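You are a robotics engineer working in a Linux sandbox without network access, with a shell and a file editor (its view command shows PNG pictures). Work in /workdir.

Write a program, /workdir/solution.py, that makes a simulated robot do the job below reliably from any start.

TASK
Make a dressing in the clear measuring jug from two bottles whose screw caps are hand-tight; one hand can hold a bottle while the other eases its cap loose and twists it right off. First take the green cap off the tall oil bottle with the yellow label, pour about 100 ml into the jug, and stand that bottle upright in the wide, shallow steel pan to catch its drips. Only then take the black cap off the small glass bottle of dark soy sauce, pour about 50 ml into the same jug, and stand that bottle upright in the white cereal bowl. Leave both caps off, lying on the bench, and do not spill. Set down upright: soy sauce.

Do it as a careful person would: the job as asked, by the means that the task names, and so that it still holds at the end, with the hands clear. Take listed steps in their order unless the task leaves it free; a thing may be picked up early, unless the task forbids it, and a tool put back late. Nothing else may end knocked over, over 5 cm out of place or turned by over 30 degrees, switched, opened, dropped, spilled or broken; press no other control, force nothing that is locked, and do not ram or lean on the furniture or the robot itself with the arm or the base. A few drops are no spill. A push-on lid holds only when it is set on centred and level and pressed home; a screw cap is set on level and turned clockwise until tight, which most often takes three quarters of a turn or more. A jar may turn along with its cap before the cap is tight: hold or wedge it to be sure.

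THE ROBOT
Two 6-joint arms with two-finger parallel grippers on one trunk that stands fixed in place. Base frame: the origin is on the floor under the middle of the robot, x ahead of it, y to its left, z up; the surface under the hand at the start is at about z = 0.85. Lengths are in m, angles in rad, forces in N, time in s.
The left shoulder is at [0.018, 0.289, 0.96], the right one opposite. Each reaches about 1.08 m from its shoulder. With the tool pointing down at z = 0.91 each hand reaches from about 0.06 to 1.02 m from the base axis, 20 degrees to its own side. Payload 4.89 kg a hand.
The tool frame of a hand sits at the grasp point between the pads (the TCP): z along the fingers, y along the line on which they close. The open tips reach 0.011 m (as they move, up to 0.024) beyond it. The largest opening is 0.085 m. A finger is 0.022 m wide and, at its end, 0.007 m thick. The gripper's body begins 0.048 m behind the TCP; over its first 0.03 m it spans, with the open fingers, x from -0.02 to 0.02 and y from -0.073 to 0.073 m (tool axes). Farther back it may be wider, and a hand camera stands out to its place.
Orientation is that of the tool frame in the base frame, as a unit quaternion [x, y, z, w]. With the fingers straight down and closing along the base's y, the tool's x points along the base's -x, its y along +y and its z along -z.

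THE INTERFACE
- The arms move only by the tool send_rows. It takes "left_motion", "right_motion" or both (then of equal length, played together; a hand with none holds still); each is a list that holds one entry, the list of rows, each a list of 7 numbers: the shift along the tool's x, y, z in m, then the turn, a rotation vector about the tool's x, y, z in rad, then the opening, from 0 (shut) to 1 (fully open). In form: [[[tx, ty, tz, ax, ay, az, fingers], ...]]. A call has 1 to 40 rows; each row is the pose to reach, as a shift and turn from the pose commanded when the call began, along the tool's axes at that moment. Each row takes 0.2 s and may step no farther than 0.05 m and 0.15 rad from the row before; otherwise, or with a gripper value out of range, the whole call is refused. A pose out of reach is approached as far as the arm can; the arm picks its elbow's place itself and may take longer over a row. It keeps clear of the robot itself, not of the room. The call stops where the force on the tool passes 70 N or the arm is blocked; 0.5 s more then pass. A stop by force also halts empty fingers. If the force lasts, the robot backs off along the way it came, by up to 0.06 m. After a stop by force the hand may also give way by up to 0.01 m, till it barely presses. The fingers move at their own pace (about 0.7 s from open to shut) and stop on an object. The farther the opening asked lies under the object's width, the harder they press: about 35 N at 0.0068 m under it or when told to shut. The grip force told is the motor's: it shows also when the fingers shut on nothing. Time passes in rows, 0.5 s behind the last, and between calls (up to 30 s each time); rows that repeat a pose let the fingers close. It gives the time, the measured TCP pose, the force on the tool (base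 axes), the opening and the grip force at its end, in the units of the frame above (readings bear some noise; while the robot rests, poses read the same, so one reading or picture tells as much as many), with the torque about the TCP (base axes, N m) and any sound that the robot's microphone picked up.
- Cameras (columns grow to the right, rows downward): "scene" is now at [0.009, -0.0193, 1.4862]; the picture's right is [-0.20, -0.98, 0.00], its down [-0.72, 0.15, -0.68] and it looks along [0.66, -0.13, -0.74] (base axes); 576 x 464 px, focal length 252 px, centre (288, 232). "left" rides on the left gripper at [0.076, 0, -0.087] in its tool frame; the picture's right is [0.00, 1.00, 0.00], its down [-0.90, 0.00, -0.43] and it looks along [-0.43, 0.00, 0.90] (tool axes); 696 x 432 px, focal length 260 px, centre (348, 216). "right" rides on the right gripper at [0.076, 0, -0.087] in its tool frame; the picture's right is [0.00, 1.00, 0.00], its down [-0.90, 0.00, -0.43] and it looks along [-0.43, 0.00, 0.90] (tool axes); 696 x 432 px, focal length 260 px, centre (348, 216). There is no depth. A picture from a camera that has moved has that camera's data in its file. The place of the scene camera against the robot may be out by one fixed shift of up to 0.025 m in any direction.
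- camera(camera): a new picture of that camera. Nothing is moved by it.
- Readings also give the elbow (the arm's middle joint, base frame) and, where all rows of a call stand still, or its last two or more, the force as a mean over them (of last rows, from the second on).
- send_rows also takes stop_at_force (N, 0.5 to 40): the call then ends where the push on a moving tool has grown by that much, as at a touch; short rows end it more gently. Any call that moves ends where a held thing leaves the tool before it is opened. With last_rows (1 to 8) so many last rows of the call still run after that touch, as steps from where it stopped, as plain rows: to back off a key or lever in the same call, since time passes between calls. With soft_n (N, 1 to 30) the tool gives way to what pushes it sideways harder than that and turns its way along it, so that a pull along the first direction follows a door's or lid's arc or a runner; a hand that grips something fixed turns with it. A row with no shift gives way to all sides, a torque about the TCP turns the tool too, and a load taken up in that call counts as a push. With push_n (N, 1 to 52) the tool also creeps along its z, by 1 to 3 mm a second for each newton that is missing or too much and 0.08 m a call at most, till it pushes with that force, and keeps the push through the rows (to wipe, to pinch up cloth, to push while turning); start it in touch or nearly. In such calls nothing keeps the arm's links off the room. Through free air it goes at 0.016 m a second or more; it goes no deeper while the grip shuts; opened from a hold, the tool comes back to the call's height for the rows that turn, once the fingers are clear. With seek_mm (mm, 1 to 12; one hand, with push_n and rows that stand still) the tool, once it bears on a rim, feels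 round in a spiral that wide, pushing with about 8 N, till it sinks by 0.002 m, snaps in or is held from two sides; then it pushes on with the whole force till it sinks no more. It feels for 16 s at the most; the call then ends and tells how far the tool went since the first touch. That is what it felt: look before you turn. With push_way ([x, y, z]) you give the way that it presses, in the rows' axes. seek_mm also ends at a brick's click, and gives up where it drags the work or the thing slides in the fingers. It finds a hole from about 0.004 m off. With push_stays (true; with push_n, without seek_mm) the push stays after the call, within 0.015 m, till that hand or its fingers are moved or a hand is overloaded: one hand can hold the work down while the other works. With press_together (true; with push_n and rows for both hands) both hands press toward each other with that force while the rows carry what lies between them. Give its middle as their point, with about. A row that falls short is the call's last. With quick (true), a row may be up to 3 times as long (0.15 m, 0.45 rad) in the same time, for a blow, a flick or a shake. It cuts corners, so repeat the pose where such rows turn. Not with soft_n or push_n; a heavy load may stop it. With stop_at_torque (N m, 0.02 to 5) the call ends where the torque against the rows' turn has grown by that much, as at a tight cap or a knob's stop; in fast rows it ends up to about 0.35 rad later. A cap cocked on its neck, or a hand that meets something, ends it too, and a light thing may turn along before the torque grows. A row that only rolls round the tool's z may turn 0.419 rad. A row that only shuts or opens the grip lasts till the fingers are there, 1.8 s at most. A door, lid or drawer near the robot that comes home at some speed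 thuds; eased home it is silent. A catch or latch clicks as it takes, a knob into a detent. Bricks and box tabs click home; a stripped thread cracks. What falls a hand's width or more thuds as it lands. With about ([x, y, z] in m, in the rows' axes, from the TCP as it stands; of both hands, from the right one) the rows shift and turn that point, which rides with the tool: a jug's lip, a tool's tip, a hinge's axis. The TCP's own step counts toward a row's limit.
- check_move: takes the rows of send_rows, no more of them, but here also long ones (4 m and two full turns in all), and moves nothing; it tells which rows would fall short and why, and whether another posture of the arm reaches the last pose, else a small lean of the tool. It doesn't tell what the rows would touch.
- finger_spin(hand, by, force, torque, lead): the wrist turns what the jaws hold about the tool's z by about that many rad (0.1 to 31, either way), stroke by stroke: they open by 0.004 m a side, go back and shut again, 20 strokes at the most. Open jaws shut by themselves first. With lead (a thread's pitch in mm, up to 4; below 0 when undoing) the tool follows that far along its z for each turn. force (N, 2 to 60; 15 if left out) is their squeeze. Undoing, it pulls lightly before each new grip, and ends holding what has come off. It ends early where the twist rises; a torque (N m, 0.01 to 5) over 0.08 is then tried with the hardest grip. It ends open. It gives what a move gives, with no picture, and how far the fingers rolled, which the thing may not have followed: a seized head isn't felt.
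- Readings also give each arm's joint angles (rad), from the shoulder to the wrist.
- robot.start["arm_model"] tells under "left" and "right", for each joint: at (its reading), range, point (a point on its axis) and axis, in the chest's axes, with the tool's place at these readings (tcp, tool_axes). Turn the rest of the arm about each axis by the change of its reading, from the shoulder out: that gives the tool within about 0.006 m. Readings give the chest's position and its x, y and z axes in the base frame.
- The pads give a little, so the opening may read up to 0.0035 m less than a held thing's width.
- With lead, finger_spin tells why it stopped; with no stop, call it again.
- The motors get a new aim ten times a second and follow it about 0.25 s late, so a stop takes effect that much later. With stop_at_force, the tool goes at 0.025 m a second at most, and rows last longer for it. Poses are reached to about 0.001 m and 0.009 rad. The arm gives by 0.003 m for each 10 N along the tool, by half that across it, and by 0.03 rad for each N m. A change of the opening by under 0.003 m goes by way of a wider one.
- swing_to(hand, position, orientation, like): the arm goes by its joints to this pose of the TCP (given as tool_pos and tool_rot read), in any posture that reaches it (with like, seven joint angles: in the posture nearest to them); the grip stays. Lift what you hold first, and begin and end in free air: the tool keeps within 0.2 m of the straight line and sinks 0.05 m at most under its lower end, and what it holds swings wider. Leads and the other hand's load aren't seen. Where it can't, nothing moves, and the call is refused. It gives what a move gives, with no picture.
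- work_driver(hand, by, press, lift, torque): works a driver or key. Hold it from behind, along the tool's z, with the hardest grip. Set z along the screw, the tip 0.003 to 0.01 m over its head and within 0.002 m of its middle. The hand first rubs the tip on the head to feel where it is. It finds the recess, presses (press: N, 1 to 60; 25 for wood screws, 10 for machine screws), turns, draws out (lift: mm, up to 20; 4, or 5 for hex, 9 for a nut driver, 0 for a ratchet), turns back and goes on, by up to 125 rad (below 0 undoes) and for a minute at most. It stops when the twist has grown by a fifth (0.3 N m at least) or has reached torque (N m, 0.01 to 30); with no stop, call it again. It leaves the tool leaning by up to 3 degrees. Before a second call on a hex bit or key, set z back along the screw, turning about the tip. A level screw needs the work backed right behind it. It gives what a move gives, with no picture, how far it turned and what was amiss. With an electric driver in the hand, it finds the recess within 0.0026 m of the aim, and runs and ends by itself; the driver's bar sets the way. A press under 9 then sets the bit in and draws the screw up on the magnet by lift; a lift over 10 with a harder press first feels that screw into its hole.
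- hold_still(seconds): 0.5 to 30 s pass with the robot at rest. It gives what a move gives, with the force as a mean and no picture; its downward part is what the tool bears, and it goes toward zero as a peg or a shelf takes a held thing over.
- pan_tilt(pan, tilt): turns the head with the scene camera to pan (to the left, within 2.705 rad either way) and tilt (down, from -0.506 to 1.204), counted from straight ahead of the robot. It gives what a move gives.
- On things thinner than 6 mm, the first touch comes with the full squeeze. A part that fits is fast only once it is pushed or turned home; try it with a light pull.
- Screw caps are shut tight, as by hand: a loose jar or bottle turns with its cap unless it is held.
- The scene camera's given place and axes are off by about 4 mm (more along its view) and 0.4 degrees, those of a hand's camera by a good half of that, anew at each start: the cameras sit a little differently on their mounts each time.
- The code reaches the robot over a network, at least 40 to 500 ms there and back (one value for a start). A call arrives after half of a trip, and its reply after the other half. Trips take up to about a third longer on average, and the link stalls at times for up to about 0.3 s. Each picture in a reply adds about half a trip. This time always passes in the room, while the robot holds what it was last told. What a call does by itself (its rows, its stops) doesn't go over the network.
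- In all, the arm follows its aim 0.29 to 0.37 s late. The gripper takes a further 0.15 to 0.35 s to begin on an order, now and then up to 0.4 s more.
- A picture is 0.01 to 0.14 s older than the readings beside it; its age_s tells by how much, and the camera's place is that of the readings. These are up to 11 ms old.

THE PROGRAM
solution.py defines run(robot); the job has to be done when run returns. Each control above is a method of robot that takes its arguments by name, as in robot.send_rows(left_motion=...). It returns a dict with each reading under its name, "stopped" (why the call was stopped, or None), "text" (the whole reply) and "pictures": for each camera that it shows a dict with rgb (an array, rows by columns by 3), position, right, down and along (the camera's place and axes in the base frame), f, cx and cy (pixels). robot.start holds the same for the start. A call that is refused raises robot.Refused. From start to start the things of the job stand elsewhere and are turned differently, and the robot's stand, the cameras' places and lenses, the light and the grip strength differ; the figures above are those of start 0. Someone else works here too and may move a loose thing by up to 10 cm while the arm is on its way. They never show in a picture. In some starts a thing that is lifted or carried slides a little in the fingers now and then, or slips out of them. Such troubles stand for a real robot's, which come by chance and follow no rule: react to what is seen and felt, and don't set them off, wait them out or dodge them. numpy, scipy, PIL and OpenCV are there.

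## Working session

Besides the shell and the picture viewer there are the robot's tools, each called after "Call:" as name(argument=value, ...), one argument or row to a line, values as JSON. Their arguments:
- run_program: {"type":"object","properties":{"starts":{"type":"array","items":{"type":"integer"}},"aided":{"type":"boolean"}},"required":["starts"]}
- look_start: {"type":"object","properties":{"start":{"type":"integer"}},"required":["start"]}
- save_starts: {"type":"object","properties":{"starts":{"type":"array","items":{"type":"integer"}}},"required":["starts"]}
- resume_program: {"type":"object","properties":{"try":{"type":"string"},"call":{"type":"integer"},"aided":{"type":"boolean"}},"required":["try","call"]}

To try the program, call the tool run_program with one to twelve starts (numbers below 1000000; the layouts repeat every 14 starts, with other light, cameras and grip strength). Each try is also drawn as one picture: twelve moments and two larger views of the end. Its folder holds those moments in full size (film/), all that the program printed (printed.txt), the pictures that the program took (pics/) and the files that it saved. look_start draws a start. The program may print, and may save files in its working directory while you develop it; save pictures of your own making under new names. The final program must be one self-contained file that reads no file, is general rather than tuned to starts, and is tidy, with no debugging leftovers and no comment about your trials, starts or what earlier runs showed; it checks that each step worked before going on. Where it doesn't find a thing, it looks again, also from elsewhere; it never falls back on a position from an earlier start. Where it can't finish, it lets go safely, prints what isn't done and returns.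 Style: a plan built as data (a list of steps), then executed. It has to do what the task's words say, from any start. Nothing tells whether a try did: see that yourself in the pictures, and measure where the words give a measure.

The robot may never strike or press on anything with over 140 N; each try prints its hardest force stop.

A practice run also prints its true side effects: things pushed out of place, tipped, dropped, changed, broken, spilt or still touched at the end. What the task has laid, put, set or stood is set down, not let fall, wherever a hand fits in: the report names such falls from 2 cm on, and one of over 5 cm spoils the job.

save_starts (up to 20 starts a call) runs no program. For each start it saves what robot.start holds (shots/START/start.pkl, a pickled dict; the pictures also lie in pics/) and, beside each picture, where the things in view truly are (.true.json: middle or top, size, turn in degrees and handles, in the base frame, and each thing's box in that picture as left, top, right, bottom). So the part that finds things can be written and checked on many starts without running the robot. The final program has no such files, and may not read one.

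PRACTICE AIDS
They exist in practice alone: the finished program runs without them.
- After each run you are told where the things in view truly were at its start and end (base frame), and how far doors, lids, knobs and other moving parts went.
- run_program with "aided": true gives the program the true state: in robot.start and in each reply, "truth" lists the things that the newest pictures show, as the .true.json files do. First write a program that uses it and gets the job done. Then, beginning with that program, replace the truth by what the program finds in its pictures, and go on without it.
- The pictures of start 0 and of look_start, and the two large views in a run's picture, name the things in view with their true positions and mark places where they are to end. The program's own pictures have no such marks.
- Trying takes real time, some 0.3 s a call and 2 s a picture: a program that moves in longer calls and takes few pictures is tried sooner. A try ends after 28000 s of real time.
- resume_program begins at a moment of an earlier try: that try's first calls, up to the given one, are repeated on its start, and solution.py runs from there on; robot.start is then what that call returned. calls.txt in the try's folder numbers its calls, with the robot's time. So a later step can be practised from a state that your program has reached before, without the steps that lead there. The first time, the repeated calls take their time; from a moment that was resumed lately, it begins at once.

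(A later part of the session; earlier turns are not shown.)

Call:
run_program(
  starts=[42,43,45,46,47,48,49,50,51,52,53,54],
  aided=true,
)

```text
start 42: the program ran to its end; ended at 530 s after 209 calls; force stops 0; side effects: none; picture: runs/014_start42/film.png
truly, at the start (base frame, m): sunflower oil bottle middle [0.569, -0.087, 0.986], turned 86.0 degrees; measuring jug middle [0.47, -0.26, 0.922], turned -83.0 degrees; shallow pan top [0.78, 0.045, 0.854], turned -87.0 degrees; soy sauce bottle middle [0.553, 0.14, 0.941], turned 24.0 degrees; bowl top [0.642, -0.261, 0.858], turned 179.0 degrees; lid middle [0.569, -0.087, 1.117], turned 86.0 degrees; lid middle [0.553, 0.14, 1.027], turned 24.0 degrees; cereal bowl middle [0.642, -0.261, 0.884], turned 179.0 degrees
truly, at the end (base frame, m): sunflower oil bottle middle [0.78, 0.047, 0.99], turned 112.0 degrees; measuring jug middle [0.47, -0.26, 0.922], turned -83.0 degrees; soy sauce bottle middle [0.641, -0.261, 0.949], turned -60.0 degrees; bowl top [0.642, -0.261, 0.858], turned 179.0 degrees; spray bottle trigger middle [0.87, 0.437, 1.075], turned to -0.0 degrees (shut 0.0, open 20.0); used noodle cup middle [0.57, 0.31, 0.902], turned -90.0 degrees; kitchen scale middle [0.66, 0.48, 0.859], turned -90.0 degrees
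truly, parts that move: microwave power dial turns from 0 (shut) to 180 (open) degrees: 180 at the start, 180 to 180 on the way, 180 at the end; rice cooker heat dial turns from 210 (shut) to 0 (open) degrees: 210 at the start, 210 to 210 on the way, 210 at the end; spray bottle trigger turns from 0 (shut) to 20 (open) degrees: -0 at the start, -0 to -0 on the way, -0 at the end; left stock cupboard door turns from 0 (shut) to 108 (open) degrees: 0 at the start, 0 to 0 on the way, 0 at the end; kitchen scale tare button slides from 0 (shut) to 2 (open) mm: -0 at the start, -0 to -0 on the way, -0 at the end; kettle lid turns from 0 (shut) to 82 (open) degrees: -0 at the start, -0 to -0 on the way, -0 at the end; kettle switch turns from 0 (shut) to 14 (open) degrees: 0 at the start, 0 to 0 on the way, 0 at the end
the dressing is made

start 43: the program ran to its end; ended at 550 s after 215 calls; force stops 0; side effects: none; picture: runs/014_start43/film.png
truly, at the start (base frame, m): sunflower oil bottle middle [0.591, 0.115, 0.986], turned -110.0 degrees; measuring jug middle [0.505, -0.318, 0.922], turned -74.0 degrees; shallow pan top [0.944, 0.115, 0.854], turned 44.0 degrees; soy sauce bottle middle [0.449, 0.171, 0.941], turned -108.0 degrees; bowl top [0.686, -0.267, 0.858], turned 91.0 degrees; lid middle [0.449, 0.171, 1.027], turned -108.0 degrees; lid middle [0.591, 0.115, 1.117], turned -110.0 degrees
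truly, at the end (base frame, m): sunflower oil bottle middle [0.945, 0.112, 0.99], turned -96.0 degrees; measuring jug middle [0.505, -0.318, 0.922], turned -74.0 degrees; shallow pan top [0.944, 0.115, 0.854], turned 44.0 degrees; soy sauce bottle middle [0.686, -0.273, 0.949], turned -169.0 degrees; bowl top [0.686, -0.267, 0.858], turned 91.0 degrees; spray bottle trigger middle [0.92, 0.437, 1.075], turned to -0.0 degrees (shut 0.0, open 20.0); used noodle cup middle [0.62, 0.31, 0.902], turned -90.0 degrees
truly, parts that move: rice cooker heat dial turns from 210 (shut) to 0 (open) degrees: 210 at the start, 210 to 210 on the way, 210 at the end; spray bottle trigger turns from 0 (shut) to 20 (open) degrees: -0 at the start, -0 to -0 on the way, -0 at the end; kitchen scale tare button slides from 0 (shut) to 2 (open) mm: -0 at the start, -0 to -0 on the way, -0 at the end; right stock cupboard door turns from 0 (shut) to 108 (open) degrees: 0 at the start, 0 to 0 on the way, 0 at the end; dial turns from 0 (shut) to 355 (open) degrees: 0 at the start, 0 to 0 on the way, 0 at the end; kettle lid turns from 0 (shut) to 82 (open) degrees: -0 at the start, -0 to -0 on the way, -0 at the end; kettle switch turns from 0 (shut) to 14 (open) degrees: 0 at the start, 0 to 0 on the way, 0 at the end
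the dressing is made

start 45: the program ran to its end; ended at 553 s after 215 calls; force stops 0; side effects: none; picture: runs/014_start45/film.png
truly, at the start (base frame, m): sunflower oil bottle middle [0.509, 0.105, 0.986], turned -125.0 degrees; measuring jug middle [0.453, -0.313, 0.922], turned -98.0 degrees; shallow pan top [0.722, 0.079, 0.854], turned 8.0 degrees; soy sauce bottle middle [0.276, 0.145, 0.941], turned -167.0 degrees; bowl top [0.664, -0.245, 0.858], turned -172.0 degrees; lid middle [0.509, 0.105, 1.117], turned -125.0 degrees; lid middle [0.276, 0.145, 1.027], turned -167.0 degrees
truly, at the end (base frame, m): sunflower oil bottle middle [0.733, 0.073, 0.99], turned -86.0 degrees; measuring jug middle [0.453, -0.313, 0.922], turned -98.0 degrees; shallow pan top [0.722, 0.079, 0.854], turned 8.0 degrees; soy sauce bottle middle [0.659, -0.243, 0.949], turned 153.0 degrees; bowl top [0.664, -0.245, 0.858], turned -172.0 degrees; spray bottle trigger middle [0.87, 0.437, 1.075], turned to -0.0 degrees (shut 0.0, open 20.0); used noodle cup middle [0.57, 0.31, 0.902], turned -90.0 degrees; kitchen scale middle [0.66, 0.48, 0.859], turned -90.0 degrees
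truly, parts that move: microwave power dial turns from 0 (shut) to 180 (open) degrees: 180 at the start, 180 to 180 on the way, 180 at the end; rice cooker heat dial turns from 210 (shut) to 0 (open) degrees: 210 at the start, 210 to 210 on the way, 210 at the end; spray bottle trigger turns from 0 (shut) to 20 (open) degrees: -0 at the start, -0 to -0 on the way, -0 at the end; kitchen scale tare button slides from 0 (shut) to 2 (open) mm: -0 at the start, -0 to -0 on the way, -0 at the end; kettle lid turns from 0 (shut) to 82 (open) degrees: -0 at the start, -0 to -0 on the way, -0 at the end
the dressing is made

start 46: the program ran to its end; ended at 533 s after 208 calls; force stops 0; side effects: none; picture: runs/014_start46/film.png
truly, at the start (base frame, m): sunflower oil bottle middle [0.614, 0.089, 0.986], turned -93.0 degrees; measuring jug middle [0.538, -0.275, 0.922], turned -96.0 degrees; shallow pan top [0.881, 0.24, 0.854], turned 148.0 degrees; soy sauce bottle middle [0.484, 0.339, 0.941], turned 12.0 degrees; bowl top [0.719, -0.277, 0.858], turned -76.0 degrees; lid middle [0.484, 0.339, 1.027], turned 12.0 degrees; lid middle [0.614, 0.089, 1.117], turned -93.0 degrees
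truly, at the end (base frame, m): sunflower oil bottle middle [0.884, 0.238, 0.99], turned -74.0 degrees; measuring jug middle [0.538, -0.275, 0.922], turned -96.0 degrees; shallow pan top [0.881, 0.24, 0.854], turned 148.0 degrees; soy sauce bottle middle [0.721, -0.28, 0.949], turned -69.0 degrees; bowl top [0.719, -0.277, 0.858], turned -76.0 degrees; spray bottle trigger middle [0.92, 0.487, 1.075], turned to -0.0 degrees (shut 0.0, open 20.0); used noodle cup middle [0.62, 0.36, 0.902], turned -90.0 degrees
truly, parts that move: spray bottle trigger turns from 0 (shut) to 20 (open) degrees: -0 at the start, -0 to -0 on the way, -0 at the end; kitchen scale tare button slides from 0 (shut) to 2 (open) mm: -0 at the start, -0 to -0 on the way, -0 at the end; rice cooker heat dial turns from 210 (shut) to 0 (open) degrees: 210 at the start, 210 to 210 on the way, 210 at the end; dial turns from 0 (shut) to 355 (open) degrees: 0 at the start, 0 to 0 on the way, 0 at the end; kettle lid turns from 0 (shut) to 82 (open) degrees: -0 at the start, -0 to -0 on the way, -0 at the end; kettle switch turns from 0 (shut) to 14 (open) degrees: 0 at the start, 0 to 0 on the way, 0 at the end
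the dressing is made

start 47: the program ran to its end; ended at 554 s after 188 calls; force stops 0; side effects: soy sauce tipped; oil broken; picture: runs/014_start47/film.png
truly, at the start (base frame, m): sunflower oil bottle middle [0.48, 0.107, 0.986], turned 80.0 degrees; measuring jug middle [0.446, -0.166, 0.922], turned 177.0 degrees; shallow pan top [0.72, 0.188, 0.854], turned -45.0 degrees; soy sauce bottle middle [0.381, 0.286, 0.941], turned -85.0 degrees; bowl top [0.661, -0.177, 0.858], turned 46.0 degrees; lid middle [0.48, 0.107, 1.117], turned 80.0 degrees; lid middle [0.381, 0.286, 1.027], turned -85.0 degrees; used noodle cup middle [0.57, 0.41, 0.902], turned -90.0 degrees; kitchen scale tare button middle [0.574, 0.525, 0.869], slid to -0.0 (shut 0.0, open 0.002)
truly, at the end (base frame, m): sunflower oil bottle middle [0.458, -0.031, 0.986], turned 37.0 degrees; measuring jug middle [0.446, -0.166, 0.922], turned 177.0 degrees; shallow pan top [0.72, 0.188, 0.854], turned -45.0 degrees; soy sauce bottle middle [0.316, 0.36, 0.873], turned -138.0 degrees; bowl top [0.661, -0.177, 0.858], turned 46.0 degrees; spray bottle trigger middle [0.87, 0.536, 1.075], turned to -0.0 degrees (shut 0.0, open 20.0); used noodle cup middle [0.57, 0.41, 0.902], turned -90.0 degrees; lid middle [0.501, -0.451, 0.859], turned 105.0 degrees
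truly, parts that move: kitchen scale tare button slides from 0 (shut) to 2 (open) mm: -0 at the start, -0 to -0 on the way, -0 at the end; spray bottle trigger turns from 0 (shut) to 20 (open) degrees: -0 at the start, -0 to -0 on the way, -0 at the end; kettle lid turns from 0 (shut) to 82 (open) degrees: -0 at the start, -0 to -0 on the way, -0 at the end; rice cooker heat dial turns from 210 (shut) to 0 (open) degrees: 210 at the start, 210 to 210 on the way, 210 at the end; kettle switch turns from 0 (shut) to 14 (open) degrees: 0 at the start, 0 to 0 on the way, 0 at the end
stand the oil bottle in the pan: the left hand missed the oil bottle
stand the oil bottle in the pan: the left hand missed the oil bottle
stand the oil bottle in the pan: the left hand missed the oil bottle
stand the oil bottle in the pan: nothing was felt under the oil
not done: stand the oil bottle in the pan; mislead soy; take the black cap off the soy sauce bottle; lay the black cap on the bench; regrip soy; aim soy; mislead bowl; stand the soy sauce bottle in the bowl; take the hands away

start 48: the program ran to its end; ended at 565 s after 231 calls; force stops 0; side effects: none; picture: runs/014_start48/film.png
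truly, at the start (base frame, m): sunflower oil bottle middle [0.523, 0.018, 0.986], turned -119.0 degrees; measuring jug middle [0.511, -0.147, 0.922], turned -89.0 degrees; shallow pan top [0.92, 0.227, 0.854], turned 174.0 degrees; soy sauce bottle middle [0.489, 0.301, 0.941], turned -35.0 degrees; bowl top [0.683, -0.055, 0.858], turned -86.0 degrees; lid middle [0.523, 0.018, 1.117], turned -119.0 degrees; lid middle [0.489, 0.301, 1.027], turned -35.0 degrees
truly, at the end (base frame, m): sunflower oil bottle middle [0.917, 0.228, 0.99], turned -91.0 degrees; measuring jug middle [0.511, -0.147, 0.922], turned -89.0 degrees; shallow pan top [0.92, 0.227, 0.854], turned 174.0 degrees; soy sauce bottle middle [0.682, -0.051, 0.949], turned -101.0 degrees; bowl top [0.683, -0.055, 0.858], turned -86.0 degrees; spray bottle trigger middle [0.87, 0.536, 1.075], turned to -0.0 degrees (shut 0.0, open 20.0); used noodle cup middle [0.57, 0.41, 0.902], turned -90.0 degrees
truly, parts that move: spray bottle trigger turns from 0 (shut) to 20 (open) degrees: -0 at the start, -0 to -0 on the way, -0 at the end; kettle lid turns from 0 (shut) to 82 (open) degrees: -0 at the start, -0 to -0 on the way, -0 at the end; rice cooker heat dial turns from 210 (shut) to 0 (open) degrees: 210 at the start, 210 to 210 on the way, 210 at the end; kitchen scale tare button slides from 0 (shut) to 2 (open) mm: -0 at the start, -0 to -0 on the way, -0 at the end; left stock cupboard door turns from 0 (shut) to 108 (open) degrees: 0 at the start, 0 to 0 on the way, 0 at the end; dial turns from 0 (shut) to 355 (open) degrees: 0 at the start, 0 to 0 on the way, 0 at the end
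the dressing is made

start 49: the program ran to its end; ended at 541 s after 212 calls; force stops 0; side effects: none; picture: runs/014_start49/film.png
truly, at the start (base frame, m): sunflower oil bottle middle [0.513, 0.04, 0.986], turned 69.0 degrees; measuring jug middle [0.495, -0.193, 0.922], turned -176.0 degrees; shallow pan top [0.798, 0.135, 0.854], turned -41.0 degrees; soy sauce bottle middle [0.346, 0.149, 0.941], turned -128.0 degrees; bowl top [0.716, -0.263, 0.858], turned 135.0 degrees; lid middle [0.346, 0.149, 1.027], turned -128.0 degrees; lid middle [0.513, 0.04, 1.117], turned 69.0 degrees
truly, at the end (base frame, m): sunflower oil bottle middle [0.795, 0.121, 0.99], turned 100.0 degrees; measuring jug middle [0.495, -0.193, 0.922], turned -176.0 degrees; shallow pan top [0.798, 0.135, 0.854], turned -41.0 degrees; soy sauce bottle middle [0.714, -0.262, 0.949], turned 162.0 degrees; bowl top [0.716, -0.263, 0.858], turned 135.0 degrees; spray bottle trigger middle [0.92, 0.487, 1.075], turned to -0.0 degrees (shut 0.0, open 20.0); used noodle cup middle [0.62, 0.36, 0.902], turned -90.0 degrees
truly, parts that move: spray bottle trigger turns from 0 (shut) to 20 (open) degrees: -0 at the start, -0 to -0 on the way, -0 at the end; kitchen scale tare button slides from 0 (shut) to 2 (open) mm: -0 at the start, -0 to -0 on the way, -0 at the end; rice cooker heat dial turns from 210 (shut) to 0 (open) degrees: 210 at the start, 210 to 210 on the way, 210 at the end; kettle lid turns from 0 (shut) to 82 (open) degrees: -0 at the start, -0 to -0 on the way, -0 at the end; kettle switch turns from 0 (shut) to 14 (open) degrees: 0 at the start, 0 to 0 on the way, 0 at the end
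the dressing is made

start 50: the program ran to its end; ended at 461 s after 182 calls; force stops 0; side effects: oil broken; picture: runs/014_start50/film.png
truly, at the start (base frame, m): sunflower oil bottle middle [0.637, 0.172, 0.986], turned 86.0 degrees; measuring jug middle [0.52, -0.19, 0.922], turned -129.0 degrees; shallow pan top [0.935, 0.315, 0.854], turned 19.0 degrees; soy sauce bottle middle [0.398, 0.216, 0.941], turned -143.0 degrees; bowl top [0.72, -0.12, 0.858], turned -90.0 degrees; lid middle [0.398, 0.216, 1.027], turned -143.0 degrees; lid middle [0.637, 0.172, 1.117], turned 86.0 degrees
truly, at the end (base frame, m): sunflower oil bottle middle [0.634, 0.056, 0.986], turned 99.0 degrees; measuring jug middle [0.52, -0.19, 0.922], turned -129.0 degrees; shallow pan top [0.935, 0.315, 0.854], turned 19.0 degrees; soy sauce bottle middle [0.398, 0.216, 0.941], turned -143.0 degrees; bowl top [0.72, -0.12, 0.858], turned -90.0 degrees; lid middle [0.398, 0.216, 1.027], turned -143.0 degrees; used noodle cup middle [0.62, 0.41, 0.902], turned -90.0 degrees; spray bottle trigger middle [0.92, 0.536, 1.075], turned to -0.0 degrees (shut 0.0, open 20.0)
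truly, parts that move: kettle lid turns from 0 (shut) to 82 (open) degrees: -0 at the start, -0 to -0 on the way, -0 at the end; spray bottle trigger turns from 0 (shut) to 20 (open) degrees: -0 at the start, -0 to -0 on the way, -0 at the end; kitchen scale tare button slides from 0 (shut) to 2 (open) mm: -0 at the start, -0 to -0 on the way, -0 at the end; rice cooker heat dial turns from 210 (shut) to 0 (open) degrees: 210 at the start, 210 to 210 on the way, 210 at the end; right stock cupboard door turns from 0 (shut) to 108 (open) degrees: 0 at the start, 0 to 0 on the way, 0 at the end
stand the oil bottle in the pan: the left hand missed the oil bottle
stand the oil bottle in the pan: the left hand missed the oil bottle
stand the oil bottle in the pan: the left hand missed the oil bottle
stand the oil bottle in the pan: the left hand missed the oil bottle
not done: stand the oil bottle in the pan; mislead soy; take the black cap off the soy sauce bottle; lay the black cap on the bench; regrip soy; aim soy; mislead bowl; stand the soy sauce bottle in the bowl; take the hands away

start 51: the program ran to its end; ended at 444 s after 192 calls; force stops 0; side effects: soy sauce is still touched; picture: runs/014_start51/film.png
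truly, at the start (base frame, m): sunflower oil bottle middle [0.594, 0.118, 0.986], turned 21.0 degrees; measuring jug middle [0.529, -0.337, 0.922], turned 70.0 degrees; shallow pan top [0.793, 0.15, 0.854], turned 18.0 degrees; soy sauce bottle middle [0.388, 0.232, 0.941], turned 180.0 degrees; bowl top [0.725, -0.253, 0.858], turned -175.0 degrees; lid middle [0.388, 0.232, 1.027], turned 180.0 degrees; lid middle [0.594, 0.118, 1.117], turned 21.0 degrees
truly, at the end (base frame, m): sunflower oil bottle middle [0.797, 0.144, 0.99], turned 7.0 degrees; measuring jug middle [0.529, -0.337, 0.922], turned 70.0 degrees; shallow pan top [0.793, 0.15, 0.854], turned 18.0 degrees; soy sauce bottle middle [0.573, -0.025, 0.962], turned 113.0 degrees; bowl top [0.725, -0.253, 0.858], turned -175.0 degrees; lid middle [0.658, -0.079, 0.859], turned 0.0 degrees; lid middle [0.625, 0.151, 0.859], turned -164.0 degrees; cereal bowl middle [0.725, -0.253, 0.884], turned -175.0 degrees; shallow steel pan middle [0.793, 0.15, 0.874], turned 18.0 degrees; used noodle cup middle [0.62, 0.31, 0.902], turned -90.0 degrees; rice cooker heat dial middle [0.823, -0.27, 0.902], turned to 210.0 degrees (shut 210.0, open 0.0)
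truly, parts that move: rice cooker heat dial turns from 210 (shut) to 0 (open) degrees: 210 at the start, 210 to 210 on the way, 210 at the end; spray bottle trigger turns from 0 (shut) to 20 (open) degrees: -0 at the start, -0 to -0 on the way, -0 at the end; kitchen scale tare button slides from 0 (shut) to 2 (open) mm: -0 at the start, -0 to -0 on the way, -0 at the end; dial turns from 0 (shut) to 355 (open) degrees: 0 at the start, 0 to 0 on the way, 0 at the end
drop soy: the soy met something on its way down
drop soy: the soy met something on its way down
drop soy: the soy met something on its way down
drop soy: the soy met something on its way down
not done: drop soy; mislead soy; mislead bowl; stand the soy sauce bottle in the bowl; take the hands away

start 52: the program ran to its end; ended at 572 s after 214 calls; force stops 0; side effects: none; picture: runs/014_start52/film.png
truly, at the start (base frame, m): sunflower oil bottle middle [0.522, 0.121, 0.986], turned -107.0 degrees; measuring jug middle [0.472, -0.153, 0.922], turned 50.0 degrees; shallow pan top [0.757, 0.155, 0.854], turned 97.0 degrees; soy sauce bottle middle [0.384, 0.248, 0.941], turned -59.0 degrees; bowl top [0.67, -0.17, 0.858], turned -90.0 degrees; lid middle [0.522, 0.121, 1.117], turned -107.0 degrees; lid middle [0.384, 0.248, 1.027], turned -59.0 degrees; used noodle cup middle [0.57, 0.36, 0.902], turned -90.0 degrees; kitchen scale tare button middle [0.574, 0.475, 0.869], slid to -0.0 (shut 0.0, open 0.002)
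truly, at the end (base frame, m): sunflower oil bottle middle [0.764, 0.142, 0.99], turned -81.0 degrees; measuring jug middle [0.472, -0.153, 0.922], turned 50.0 degrees; shallow pan top [0.757, 0.155, 0.854], turned 97.0 degrees; soy sauce bottle middle [0.671, -0.172, 0.949], turned -137.0 degrees; bowl top [0.67, -0.17, 0.858], turned -90.0 degrees; spray bottle trigger middle [0.87, 0.487, 1.075], turned to -0.0 degrees (shut 0.0, open 20.0); used noodle cup middle [0.57, 0.36, 0.902], turned -90.0 degrees; lid middle [0.5, -0.4, 0.859], turned -88.0 degrees
truly, parts that move: kitchen scale tare button slides from 0 (shut) to 2 (open) mm: -0 at the start, -0 to -0 on the way, -0 at the end; kettle lid turns from 0 (shut) to 82 (open) degrees: -0 at the start, -0 to -0 on the way, -0 at the end; rice cooker heat dial turns from 210 (shut) to 0 (open) degrees: 210 at the start, 210 to 210 on the way, 210 at the end; spray bottle trigger turns from 0 (shut) to 20 (open) degrees: -0 at the start, -0 to -0 on the way, -0 at the end; kettle switch turns from 0 (shut) to 14 (open) degrees: 0 at the start, 0 to 0 on the way, 0 at the end; dial turns from 0 (shut) to 355 (open) degrees: 0 at the start, 0 to 0 on the way, 0 at the end
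the dressing is made

start 53: the program ran to its end; ended at 591 s after 237 calls; force stops 0; side effects: none; picture: runs/014_start53/film.png
truly, at the start (base frame, m): sunflower oil bottle middle [0.512, -0.03, 0.986], turned 28.0 degrees; measuring jug middle [0.477, -0.295, 0.922], turned -81.0 degrees; shallow pan top [0.818, 0.121, 0.854], turned -16.0 degrees; soy sauce bottle middle [0.48, 0.232, 0.941], turned -56.0 degrees; bowl top [0.662, -0.198, 0.858], turned 96.0 degrees; lid middle [0.512, -0.03, 1.117], turned 28.0 degrees; lid middle [0.48, 0.232, 1.027], turned -56.0 degrees
truly, at the end (base frame, m): sunflower oil bottle middle [0.811, 0.124, 0.99], turned 100.0 degrees; measuring jug middle [0.477, -0.295, 0.922], turned -81.0 degrees; soy sauce bottle middle [0.659, -0.2, 0.949], turned -89.0 degrees; bowl top [0.662, -0.198, 0.858], turned 96.0 degrees; spray bottle trigger middle [0.87, 0.436, 1.075], turned to -0.0 degrees (shut 0.0, open 20.0); used noodle cup middle [0.57, 0.31, 0.902], turned -90.0 degrees; kitchen scale middle [0.66, 0.48, 0.859], turned -90.0 degrees
truly, parts that move: microwave power dial turns from 0 (shut) to 180 (open) degrees: 180 at the start, 180 to 180 on the way, 180 at the end; rice cooker heat dial turns from 210 (shut) to 0 (open) degrees: 210 at the start, 210 to 210 on the way, 210 at the end; spray bottle trigger turns from 0 (shut) to 20 (open) degrees: -0 at the start, -0 to -0 on the way, -0 at the end; kettle switch turns from 0 (shut) to 14 (open) degrees: 0 at the start, 0 to 0 on the way, 0 at the end; kettle lid turns from 0 (shut) to 82 (open) degrees: -0 at the start, -0 to -0 on the way, -0 at the end; dial turns from 0 (shut) to 355 (open) degrees: 0 at the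 start, 0 to 0 on the way, 0 at the end; kitchen scale tare button slides from 0 (shut) to 2 (open) mm: -0 at the start, -0 to -0 on the way, -0 at the end
lay the green cap on the bench: the oil cap has slipped out of the right hand
aim oil: send_rows was refused: row 1 steps farther than a row can; nothing moved
the dressing is made

start 54: the program ran to its end; ended at 519 s after 206 calls; force stops 0; side effects: none; picture: runs/014_start54/film.png
truly, at the start (base frame, m): sunflower oil bottle middle [0.5, 0.021, 0.986], turned -110.0 degrees; measuring jug middle [0.48, -0.145, 0.922], turned -90.0 degrees; shallow pan top [0.93, 0.191, 0.854], turned 56.0 degrees; soy sauce bottle middle [0.342, 0.157, 0.941], turned -76.0 degrees; bowl top [0.643, -0.205, 0.858], turned -171.0 degrees; lid middle [0.5, 0.021, 1.117], turned -110.0 degrees; lid middle [0.342, 0.157, 1.027], turned -76.0 degrees
truly, at the end (base frame, m): sunflower oil bottle middle [0.93, 0.192, 0.99], turned -98.0 degrees; measuring jug middle [0.48, -0.145, 0.922], turned -90.0 degrees; shallow pan top [0.93, 0.191, 0.854], turned 56.0 degrees; soy sauce bottle middle [0.643, -0.205, 0.949], turned -146.0 degrees; bowl top [0.643, -0.205, 0.858], turned -171.0 degrees; spray bottle trigger middle [0.87, 0.537, 1.075], turned to -0.0 degrees (shut 0.0, open 20.0); used noodle cup middle [0.57, 0.41, 0.902], turned -90.0 degrees
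truly, parts that move: spray bottle trigger turns from 0 (shut) to 20 (open) degrees: -0 at the start, -0 to -0 on the way, -0 at the end; kettle lid turns from 0 (shut) to 82 (open) degrees: -0 at the start, -0 to -0 on the way, -0 at the end; rice cooker heat dial turns from 210 (shut) to 0 (open) degrees: 210 at the start, 210 to 210 on the way, 210 at the end; left stock cupboard door turns from 0 (shut) to 108 (open) degrees: 0 at the start, 0 to 0 on the way, 0 at the end; kitchen scale tare button slides from 0 (shut) to 2 (open) mm: -0 at the start, -0 to -0 on the way, -0 at the end; kettle switch turns from 0 (shut) to 14 (open) degrees: 0 at the start, 0 to 0 on the way, 0 at the end
the dressing is made
```

```bash
cd /workdir; awk '/STEP drop oil/,0' runs/014_start47/log.txt | sed 's/  */ /g' | cut -c1-170 | grep -v "route right"
```

```text
 184.3 #55 STEP drop oil
 188.1 #56 > set_aside
 189.9 #57 route left [0.574 0.025 0.997] 1 top 1.00 room 0.072 0.0s
 197.3 #59 stop send_rows left [0.5736, 0.0246, 0.9668] [-0.2, 0.7, -7.0] 0.0754 stopped in row 17 (left hand): TOUCH 
 197.3 #59 down oil [0.575 0.024 0.85 ] slide 0
 198.9 #60 fingers left 0.085 0.0852 0.0 [0.1, -0.4, 0.6]
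 201.5 #61 STEP mislead oil
 201.5 #61 > mislead oil [0.575 0.024] -> [0.527 0.011]
 201.5 #61 STEP mislead pan
 201.5 #61 > mislead pan [0.714 0.186] -> [0.616 0.193]
 201.5 #61 STEP stand the oil bottle in the pan
 201.5 #61 route left [0.58 0.44 1.3 ] 3 top 1.30 room -0.004 0.1s
 211.8 #64 locate open oil 1 [0.572 0.023] 0.78 err [-4.2 -2.4] 0.6s
 215.5 #66 locate open oil 2 [0.571 0.023] 0.66 err [-5.2 -2.4] 0.6s
 221.1 #68 locate pan 1 [0.718 0.188] 0.57 err [-2.1 -0.1] 0.5s
 225.7 #70 locate pan 2 [0.718 0.188] 0.55 err [-2.1 -0.1] 0.7s
 225.7 #70 route left [0.58 0.44 1.3 ] 1 top 1.30 room 0.120 0.0s
 233.1 #73 locate open oil 1 [0.574 0.024] 0.92 err [-2.2 -1.4] 0.7s
 237.3 #75 locate open oil 1 [0.578 0.022] 0.56 err [ 1.8 -3.4] 0.5s
 247.9 #78 locate open oil 1 [0.571 0.027] 0.64 err [-5.2 1.6] 0.4s
 247.9 #78 flats 81 err 0
 247.9 #78 route left [0.491 0.037 0.974] 2 top 1.11 room 0.020 0.1s
 247.9 #78 spot [0.574 0.024 0.85 ] -9 lean 0 1.2s
 254.4 #80 locate open oil 1 [0.572 0.021] 0.58 err [-3.7 -3.9] 0.5s
 261.5 #82 fingers right 0 0.0305 42.7 [-0.3, -0.9, -0.5]
 261.5 #83 inhand right oil [ -2. -0. 141.] tilt 0 model 0 gap 0.0305 z 1.128
 261.5 #83 route left [0.491 0.037 0.974] 2 top 1.09 room 0.020 0.1s
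 275.4 #87 fingers left 0 0.0711 40.1 [-1.0, 1.4, 0.8]
 277.7 #88 fingers left 0.085 0.0853 0.0 [0.2, -0.3, -0.9]
 280.4 #89 PRINT stand the oil bottle in the pan: the left hand missed the oil bottle
 280.4 #89 > recover
 284.1 #91 fingers right 0.063 0.0637 0.1 [-0.3, 0.9, -0.4]
 286.4 #92 STEP stand the oil bottle in the pan
 286.4 #92 route left [0.58 0.44 1.3 ] 2 top 1.30 room 0.035 0.1s
 295.3 #95 locate open oil 1 [0.575 0.025] 1.00 err [-2.2 0.6] 0.7s
 300.1 #97 locate pan 1 [0.713 0.183] 0.54 err [-7.1 -5.1] 0.6s
 300.1 #97 route left [0.58 0.44 1.3 ] 1 top 1.30 room 0.173 0.0s
 306.6 #100 locate open oil 1 [0.579 0.024] 0.96 err [ 1.8 -0.4] 0.6s
 310.7 #102 locate open oil 1 [0.573 0.029] 0.55 err [-4.2 4.6] 0.5s
 319.9 #105 locate open oil 1 [0.573 0.025] 0.66 err [-4.2 0.6] 0.4s
 319.9 #105 flats 85 err 2
 319.9 #105 route left [0.488 0.034 0.974] 2 top 1.09 room 0.020 0.1s
 319.9 #105 spot [0.573 0.027 0.85 ] -5 lean 0 0.8s
 326.4 #107 locate open oil 1 [0.573 0.022] 0.61 err [-4.2 -2.4] 0.5s
 333.0 #109 fingers right 0 0.0292 42.4 [1.1, -1.0, 1.3]
 333.0 #110 inhand right oil [ -3. -1. 140.] tilt 1 model 0 gap 0.0292 z 1.127
 333.0 #110 route left [0.488 0.034 0.974] 2 top 1.09 room 0.020 0.1s
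 346.1 #114 text: heard: crack
 346.1 #114 fingers left 0 0.0699 39.6 [0.3, 1.9, -0.8]
 347.7 #115 fingers left 0.085 0.0853 0.2 [-0.6, -0.2, 0.7]
 350.4 #116 PRINT stand the oil bottle in the pan: the left hand missed the oil bottle
 350.4 #116 > recover
 354.1 #118 fingers right 0.062 0.0625 0.0 [0.7, 0.0, -0.6]
 356.4 #119 STEP stand the oil bottle in the pan
 356.4 #119 route left [0.58 0.44 1.3 ] 2 top 1.30 room 0.031 0.1s
 365.7 #122 locate open oil 1 [0.575 0.027] 0.97 err [-1.7 0. ] 0.7s
 370.6 #124 locate pan 1 [0.713 0.182] 0.56 err [-7.1 -6.1] 0.5s
 370.6 #124 route left [0.58 0.44 1.3 ] 1 top 1.30 room 0.173 0.0s
 376.9 #127 locate open oil 1 [0.575 0.028] 0.94 err [-1.7 1. ] 0.6s
 385.5 #130 locate open oil 1 [0.572 0.03 ] 0.59 err [-4.7 3. ] 0.4s
 394.5 #133 locate open oil 1 [0.579 0.021] 0.66 err [ 2.3 -6. ] 0.4s
 394.5 #133 flats 83 err -2
 394.5 #133 route left [0.492 0.036 0.974] 2 top 1.01 room 0.019 0.1s
 394.5 #133 spot [0.576 0.026 0.85 ] -7 lean 0 0.8s
 400.7 #135 locate open oil 1 [0.584 0.033] 0.58 err [6.8 5.5] 0.4s
 408.2 #137 fingers right 0 0.0281 42.9 [1.4, 1.2, -1.4]
 408.2 #138 inhand right oil [ -2. 1. 140.] tilt 0 model 0 gap 0.0281 z 1.127
 408.2 #138 route left [0.492 0.036 0.974] 2 top 1.01 room 0.019 0.1s
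 421.6 #142 fingers left 0 0.0696 41.0 [-1.5, 3.0, -0.8]
 423.2 #143 fingers left 0.085 0.0851 0.0 [0.4, -0.3, -0.2]
 425.9 #144 PRINT stand the oil bottle in the pan: the left hand missed the oil bottle
 425.9 #144 > recover
 430.5 #146 fingers right 0.062 0.0626 0.1 [-0.2, -0.2, -0.2]
 433.0 #147 STEP stand the oil bottle in the pan
 433.0 #147 route left [0.58 0.44 1.3 ] 2 top 1.30 room 0.031 0.1s
 442.0 #150 locate open oil 1 [0.576 0.025] 1.00 err [-2.7 0.3] 0.7s
 447.0 #152 locate pan 1 [0.714 0.182] 0.53 err [-6.1 -6.1] 0.6s
 447.0 #152 route left [0.58 0.44 1.3 ] 1 top 1.30 room 0.173 0.0s
 453.5 #155 locate open oil 1 [0.579 0.025] 0.98 err [0.3 0.3] 0.5s
 457.5 #157 locate open oil 1 [0.574 0.029] 0.63 err [-4.7 4.3] 0.5s
 466.6 #160 locate open oil 1 [0.581 0.02 ] 0.62 err [ 2.3 -4.7] 0.4s
 466.6 #160 flats 80 err -6
 466.6 #160 route left [0.494 0.04 0.974] 2 top 1.06 room 0.020 0.1s
 466.6 #160 spot [0.578 0.025 0.85 ] -10 lean 0 0.8s
 472.8 #162 locate open oil 1 [0.587 0.03 ] 0.58 err [7.8 4.8] 0.4s
 479.2 #164 fingers right 0 0.0283 42.5 [0.6, 0.1, -0.1]
 479.2 #165 inhand right oil [ -1. 0. 140.] tilt 0 model 0 gap 0.0283 z 1.127
 479.2 #165 route left [0.494 0.04 0.974] 2 top 1.08 room 0.020 0.1s
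 492.5 #169 fingers left 0 0.0751 42.5 [3.5, -0.6, 0.2]
 492.5 #170 inhand left oil [17. 0. -1.] tilt 0 model 0 gap 0.0751 z 0.970
 492.5 #170 inhand right oil [ -0. 1. 140.] tilt 0 model 0 gap 0.0283 z 1.127
 495.6 #171 fingers right 0.062 0.0628 0.0 [-0.8, -0.6, 0.2]
 502.2 #173 dish 15 room 0.055
 502.2 #174 sag -1
 504.7 #175 > set_aside
 507.6 #176 route left [0.576 0.025 1.06 ] 1 top 1.06 room 0.067 0.0s
 522.4 #179 PRINT stand the oil bottle in the pan: nothing was felt under the oil
 522.4 #179 > recover
 524.3 #180 > give_up
 525.9 #181 > set_aside
 528.8 #182 route left [ 0.451 -0.025 1.06 ] 1 top 1.06 room -0.016 0.0s
 542.2 #184 text: the left forearm leant on something, up to 56 N
 543.8 #185 stop send_rows left [0.4529, -0.0268, 0.9864] [0.0, 0.3, -9.2] 0.0702 stopped in row 4 (left hand): the arm was blocked (forearm on something outside) 
 543.8 #185 text: the left forearm leant on something, up to 162 N
 543.8 #185 down oil [ 0.455 -0.027 0.85 ] slide 17
 545.5 #186 text: the left forearm leant on something, up to 57 N
 545.5 #186 fingers left 0.085 0.0853 0.0 [0.1, 0.2, 0.4]
 548.1 #187 text: the left forearm leant on something, up to 39 N
 548.1 #187 text: heard: thud
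 548.1 #187 route left [0.58 0.44 1.3 ] 2 top 1.30 room 0.036 0.1s
 553.5 #188 PRINT not done: stand the oil bottle in the pan; mislead soy; take the black cap off the soy sauce bottle; lay the black cap on the bench; regrip soy; aim soy
 553.5 #188 END
```

View /workdir/runs/014_start47/film.png

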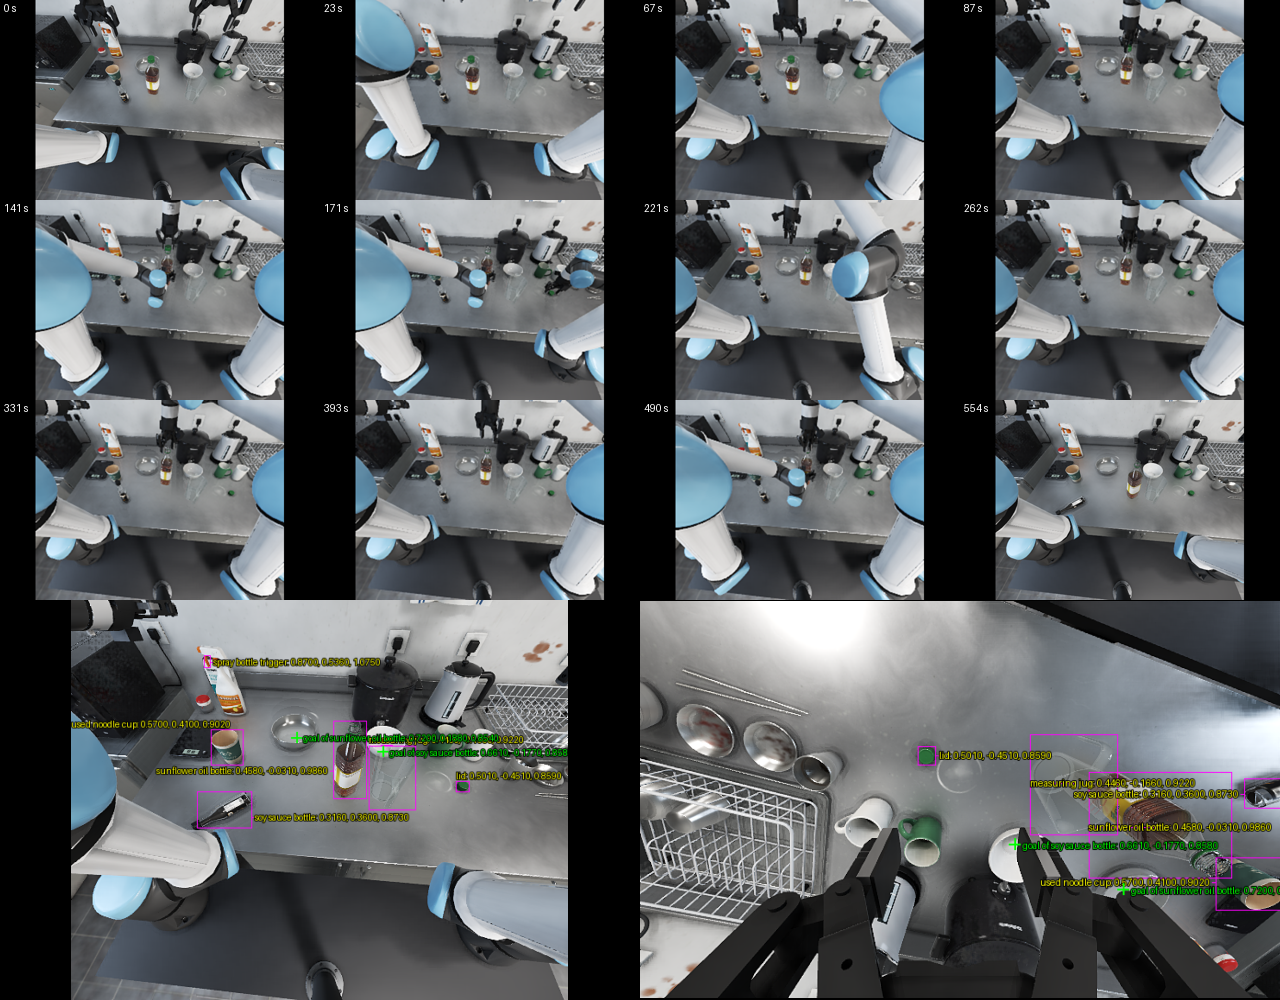

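```bash
cd /workdir; for d in runs/014_start* runs/013_start*; do echo -n "${d: -2}: "; awk '/STEP take the black/{exit} /fingers left 0 /{printf "%s@%s(%sN) ",$6,$2,$7} /come off/{printf "| "} /crack/{printf "CRACK "} /variant/{printf "v%s ",$4} /flats/{printf "f%s ",$6}' $d/log.txt; echo -n " gaps:"; grep "inhand left oil" $d/log.txt | sed 's/.*gap //; s/ z.*//' | uniq | tr '\n' ' '; echo; done; grep -l crack runs/*/log.txt runs/*/printed.txt; awk '/STEP drop oil/,0' runs/014_start50/log.txt | sed 's/  */ /g' | cut -c1-170 | grep -v "route\|locate" | head -50
```

```text
42: v0 f2 0.0754@#38(37.0N) | f-1 0.0773@#87(37.4N)  gaps:0.0754 0.0773 
43: v1 f-1 0.0749@#36(43.3N) | 0.0757@#65(43.4N)  gaps:0.0749 0.0757 
45: v0 f-2 0.0751@#37(43.1N) | f-3 0.0743@#89(38.1N)  gaps:0.0751 0.0743 
46: v0 f-2 0.0755@#32(39.7N) | f0 0.0733@#81(37.1N)  gaps:0.0755 0.0733 
47: v0 f-2 0.0754@#36(41.8N) | f0 0.0711@#87(40.1N) f2 CRACK 0.0699@#114(39.6N) f-2 0.0696@#142(41.0N) f-6 0.0751@#169(42.5N)  gaps:0.0754 0.0751 
48: v1 f2 0.0755@#38(43.8N) | 0.0753@#69(46.2N) 0.0751@#108(47.0N)  gaps:0.0755 0.0753 0.0751 
49: v0 f-1 0.0755@#35(37.7N) | f-1 0.0767@#88(39.5N)  gaps:0.0755 0.0767 
50: v0 f11 0.0773@#37(38.3N) | f0 CRACK 0.0713@#90(36.1N) f-2 0.0697@#117(37.3N) f3 0.0701@#146(38.0N) f-4 0.0707@#175(37.5N)  gaps:0.0773 0.0769 
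51: v1 f0 0.0757@#38(42.1N) | 0.0758@#67(41.7N)  gaps:0.0757 0.0758 0.0749 
52: v1 f-2 0.0752@#36(42.9N) | 0.0752@#68(43.9N)  gaps:0.0752 
53: v1 f2 0.0755@#35(41.4N) | 0.0758@#66(39.9N)  gaps:0.0755 0.0758 0.0753 
54: v0 f-2 0.0755@#37(38.2N) | f2 0.0788@#85(37.1N)  gaps:0.0755 0.0788 
26: f-1 0.076@#33(38.0N) |  gaps:0.076 0.0758 0.076 
27: f1 0.0756@#33(37.4N) |  gaps:0.0756 
28: f-4 0.0753@#33(44.4N) |  gaps:0.0753 
29: f3 0.0757@#32(39.3N) |  gaps:0.0757 0.0753 0.0754 
30: f4 0.075@#34(43.7N) |  gaps:0.075 
31: f3 0.0754@#33(42.5N) |  gaps:0.0754 
32: f4 0.0755@#29(37.5N) |  gaps:0.0755 
33: f-2 0.075@#33(46.1N) |  gaps:0.075 
34: f2 0.0763@#33(36.1N) |  gaps:0.0763 0.076 0.0757 0.0756 
35: f-2 0.075@#33(44.5N) |  gaps:0.075 0.0754 
36: f1 0.0757@#34(42.2N) |  gaps:0.0757 0.075 
38: f6 0.0747@#34(49.0N) |  gaps:0.0747 
runs/014_start47/log.txt
runs/014_start50/log.txt
 159.8 #54 STEP drop oil
 163.2 #55 > set_aside
 171.4 #58 stop send_rows left [0.6245, 0.0505, 0.969] [-0.1, -0.3, -5.0] 0.0757 stopped in row 17 (left hand): TOUCH 
 171.4 #58 down oil [0.624 0.051 0.85 ] slide 1
 172.8 #59 fingers left 0.085 0.0853 0.1 [-0.6, -0.1, -0.2]
 175.2 #60 STEP mislead oil
 175.2 #60 > mislead oil [0.624 0.051] -> [0.53 0.082]
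 175.2 #60 STEP mislead pan
 175.2 #60 > mislead pan [0.927 0.313] -> [0.943 0.242]
 175.2 #60 STEP stand the oil bottle in the pan
 219.7 #77 flats 0 err 0
 219.7 #77 spot [0.63 0.05 0.862] 10 lean 0 1.4s
 231.7 #81 fingers right 0 0.0306 38.6 [-0.1, 0.0, 0.2]
 231.7 #82 inhand right oil [ 1. 1. 140.] tilt 0 model 0 gap 0.0306 z 1.127
 238.0 #86 stop send_rows right [0.6316, 0.0507, 1.1274] [-0.5, 0.2, -8.6] 0.0306 stopped in row 9 (right hand): TOUCH 
 238.0 #86 down oil [0.629 0.05 0.85 ] slide -0
 250.5 #90 text: heard: crack, crack
 250.5 #90 fingers left 0 0.0713 36.1 [0.6, 0.8, 1.3]
 251.8 #91 fingers left 0.085 0.0851 0.0 [-0.1, -0.2, 0.0]
 254.2 #92 PRINT stand the oil bottle in the pan: the left hand missed the oil bottle
 254.2 #92 > recover
 257.5 #94 fingers right 0.062 0.0627 0.0 [-0.3, 0.4, 0.0]
 259.7 #95 STEP stand the oil bottle in the pan
 288.9 #108 flats 7 err -2
 288.9 #108 spot [0.632 0.051 0.85 ] 7 lean 0 1.1s
 300.4 #112 fingers right 0 0.0289 38.4 [0.5, -0.1, 0.1]
 300.4 #113 inhand right oil [ -1. -0. 140.] tilt 0 model 0 gap 0.0289 z 1.127
 312.6 #117 fingers left 0 0.0697 37.3 [-3.3, 1.4, 0.6]
 314.4 #118 fingers left 0.085 0.0854 0.1 [-0.5, 0.6, -0.3]
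 316.8 #119 PRINT stand the oil bottle in the pan: the left hand missed the oil bottle
 316.8 #119 > recover
 320.1 #121 fingers right 0.063 0.063 0.0 [0.0, -1.0, -0.3]
 322.2 #122 STEP stand the oil bottle in the pan
 353.8 #137 flats 12 err 3
 353.8 #137 spot [0.633 0.052 0.85 ] 12 lean 0 1.1s
 365.4 #141 fingers right 0 0.029 39.1 [0.9, -0.7, 1.0]
 365.4 #142 inhand right oil [ 0. -1. 141.] tilt 0 model 0 gap 0.029 z 1.128
 378.2 #146 fingers left 0 0.0701 38.0 [-2.7, -4.2, 0.0]
 380.0 #147 fingers left 0.085 0.0849 0.0 [-0.3, 0.4, -1.0]
 382.4 #148 PRINT stand the oil bottle in the pan: the left hand missed the oil bottle
 382.4 #148 > recover
 385.6 #150 fingers right 0.063 0.0634 0.0 [0.0, 0.2, 0.0]
 387.8 #151 STEP stand the oil bottle in the pan
 419.8 #166 flats 5 err -4
 419.8 #166 spot [0.633 0.055 0.85 ] 5 lean 0 0.7s
 430.7 #170 fingers right 0 0.0289 39.0 [-0.3, -0.4, 0.5]
 430.7 #171 inhand right oil [ -1. -0. 141.] tilt 0 model 0 gap 0.0289 z 1.128
 442.7 #175 fingers left 0 0.0707 37.5 [-3.1, -1.9, -0.3]
 444.3 #176 fingers left 0.085 0.085 0.0 [0.3, 0.3, -0.7]
 446.7 #177 PRINT stand the oil bottle in the pan: the left hand missed the oil bottle
```

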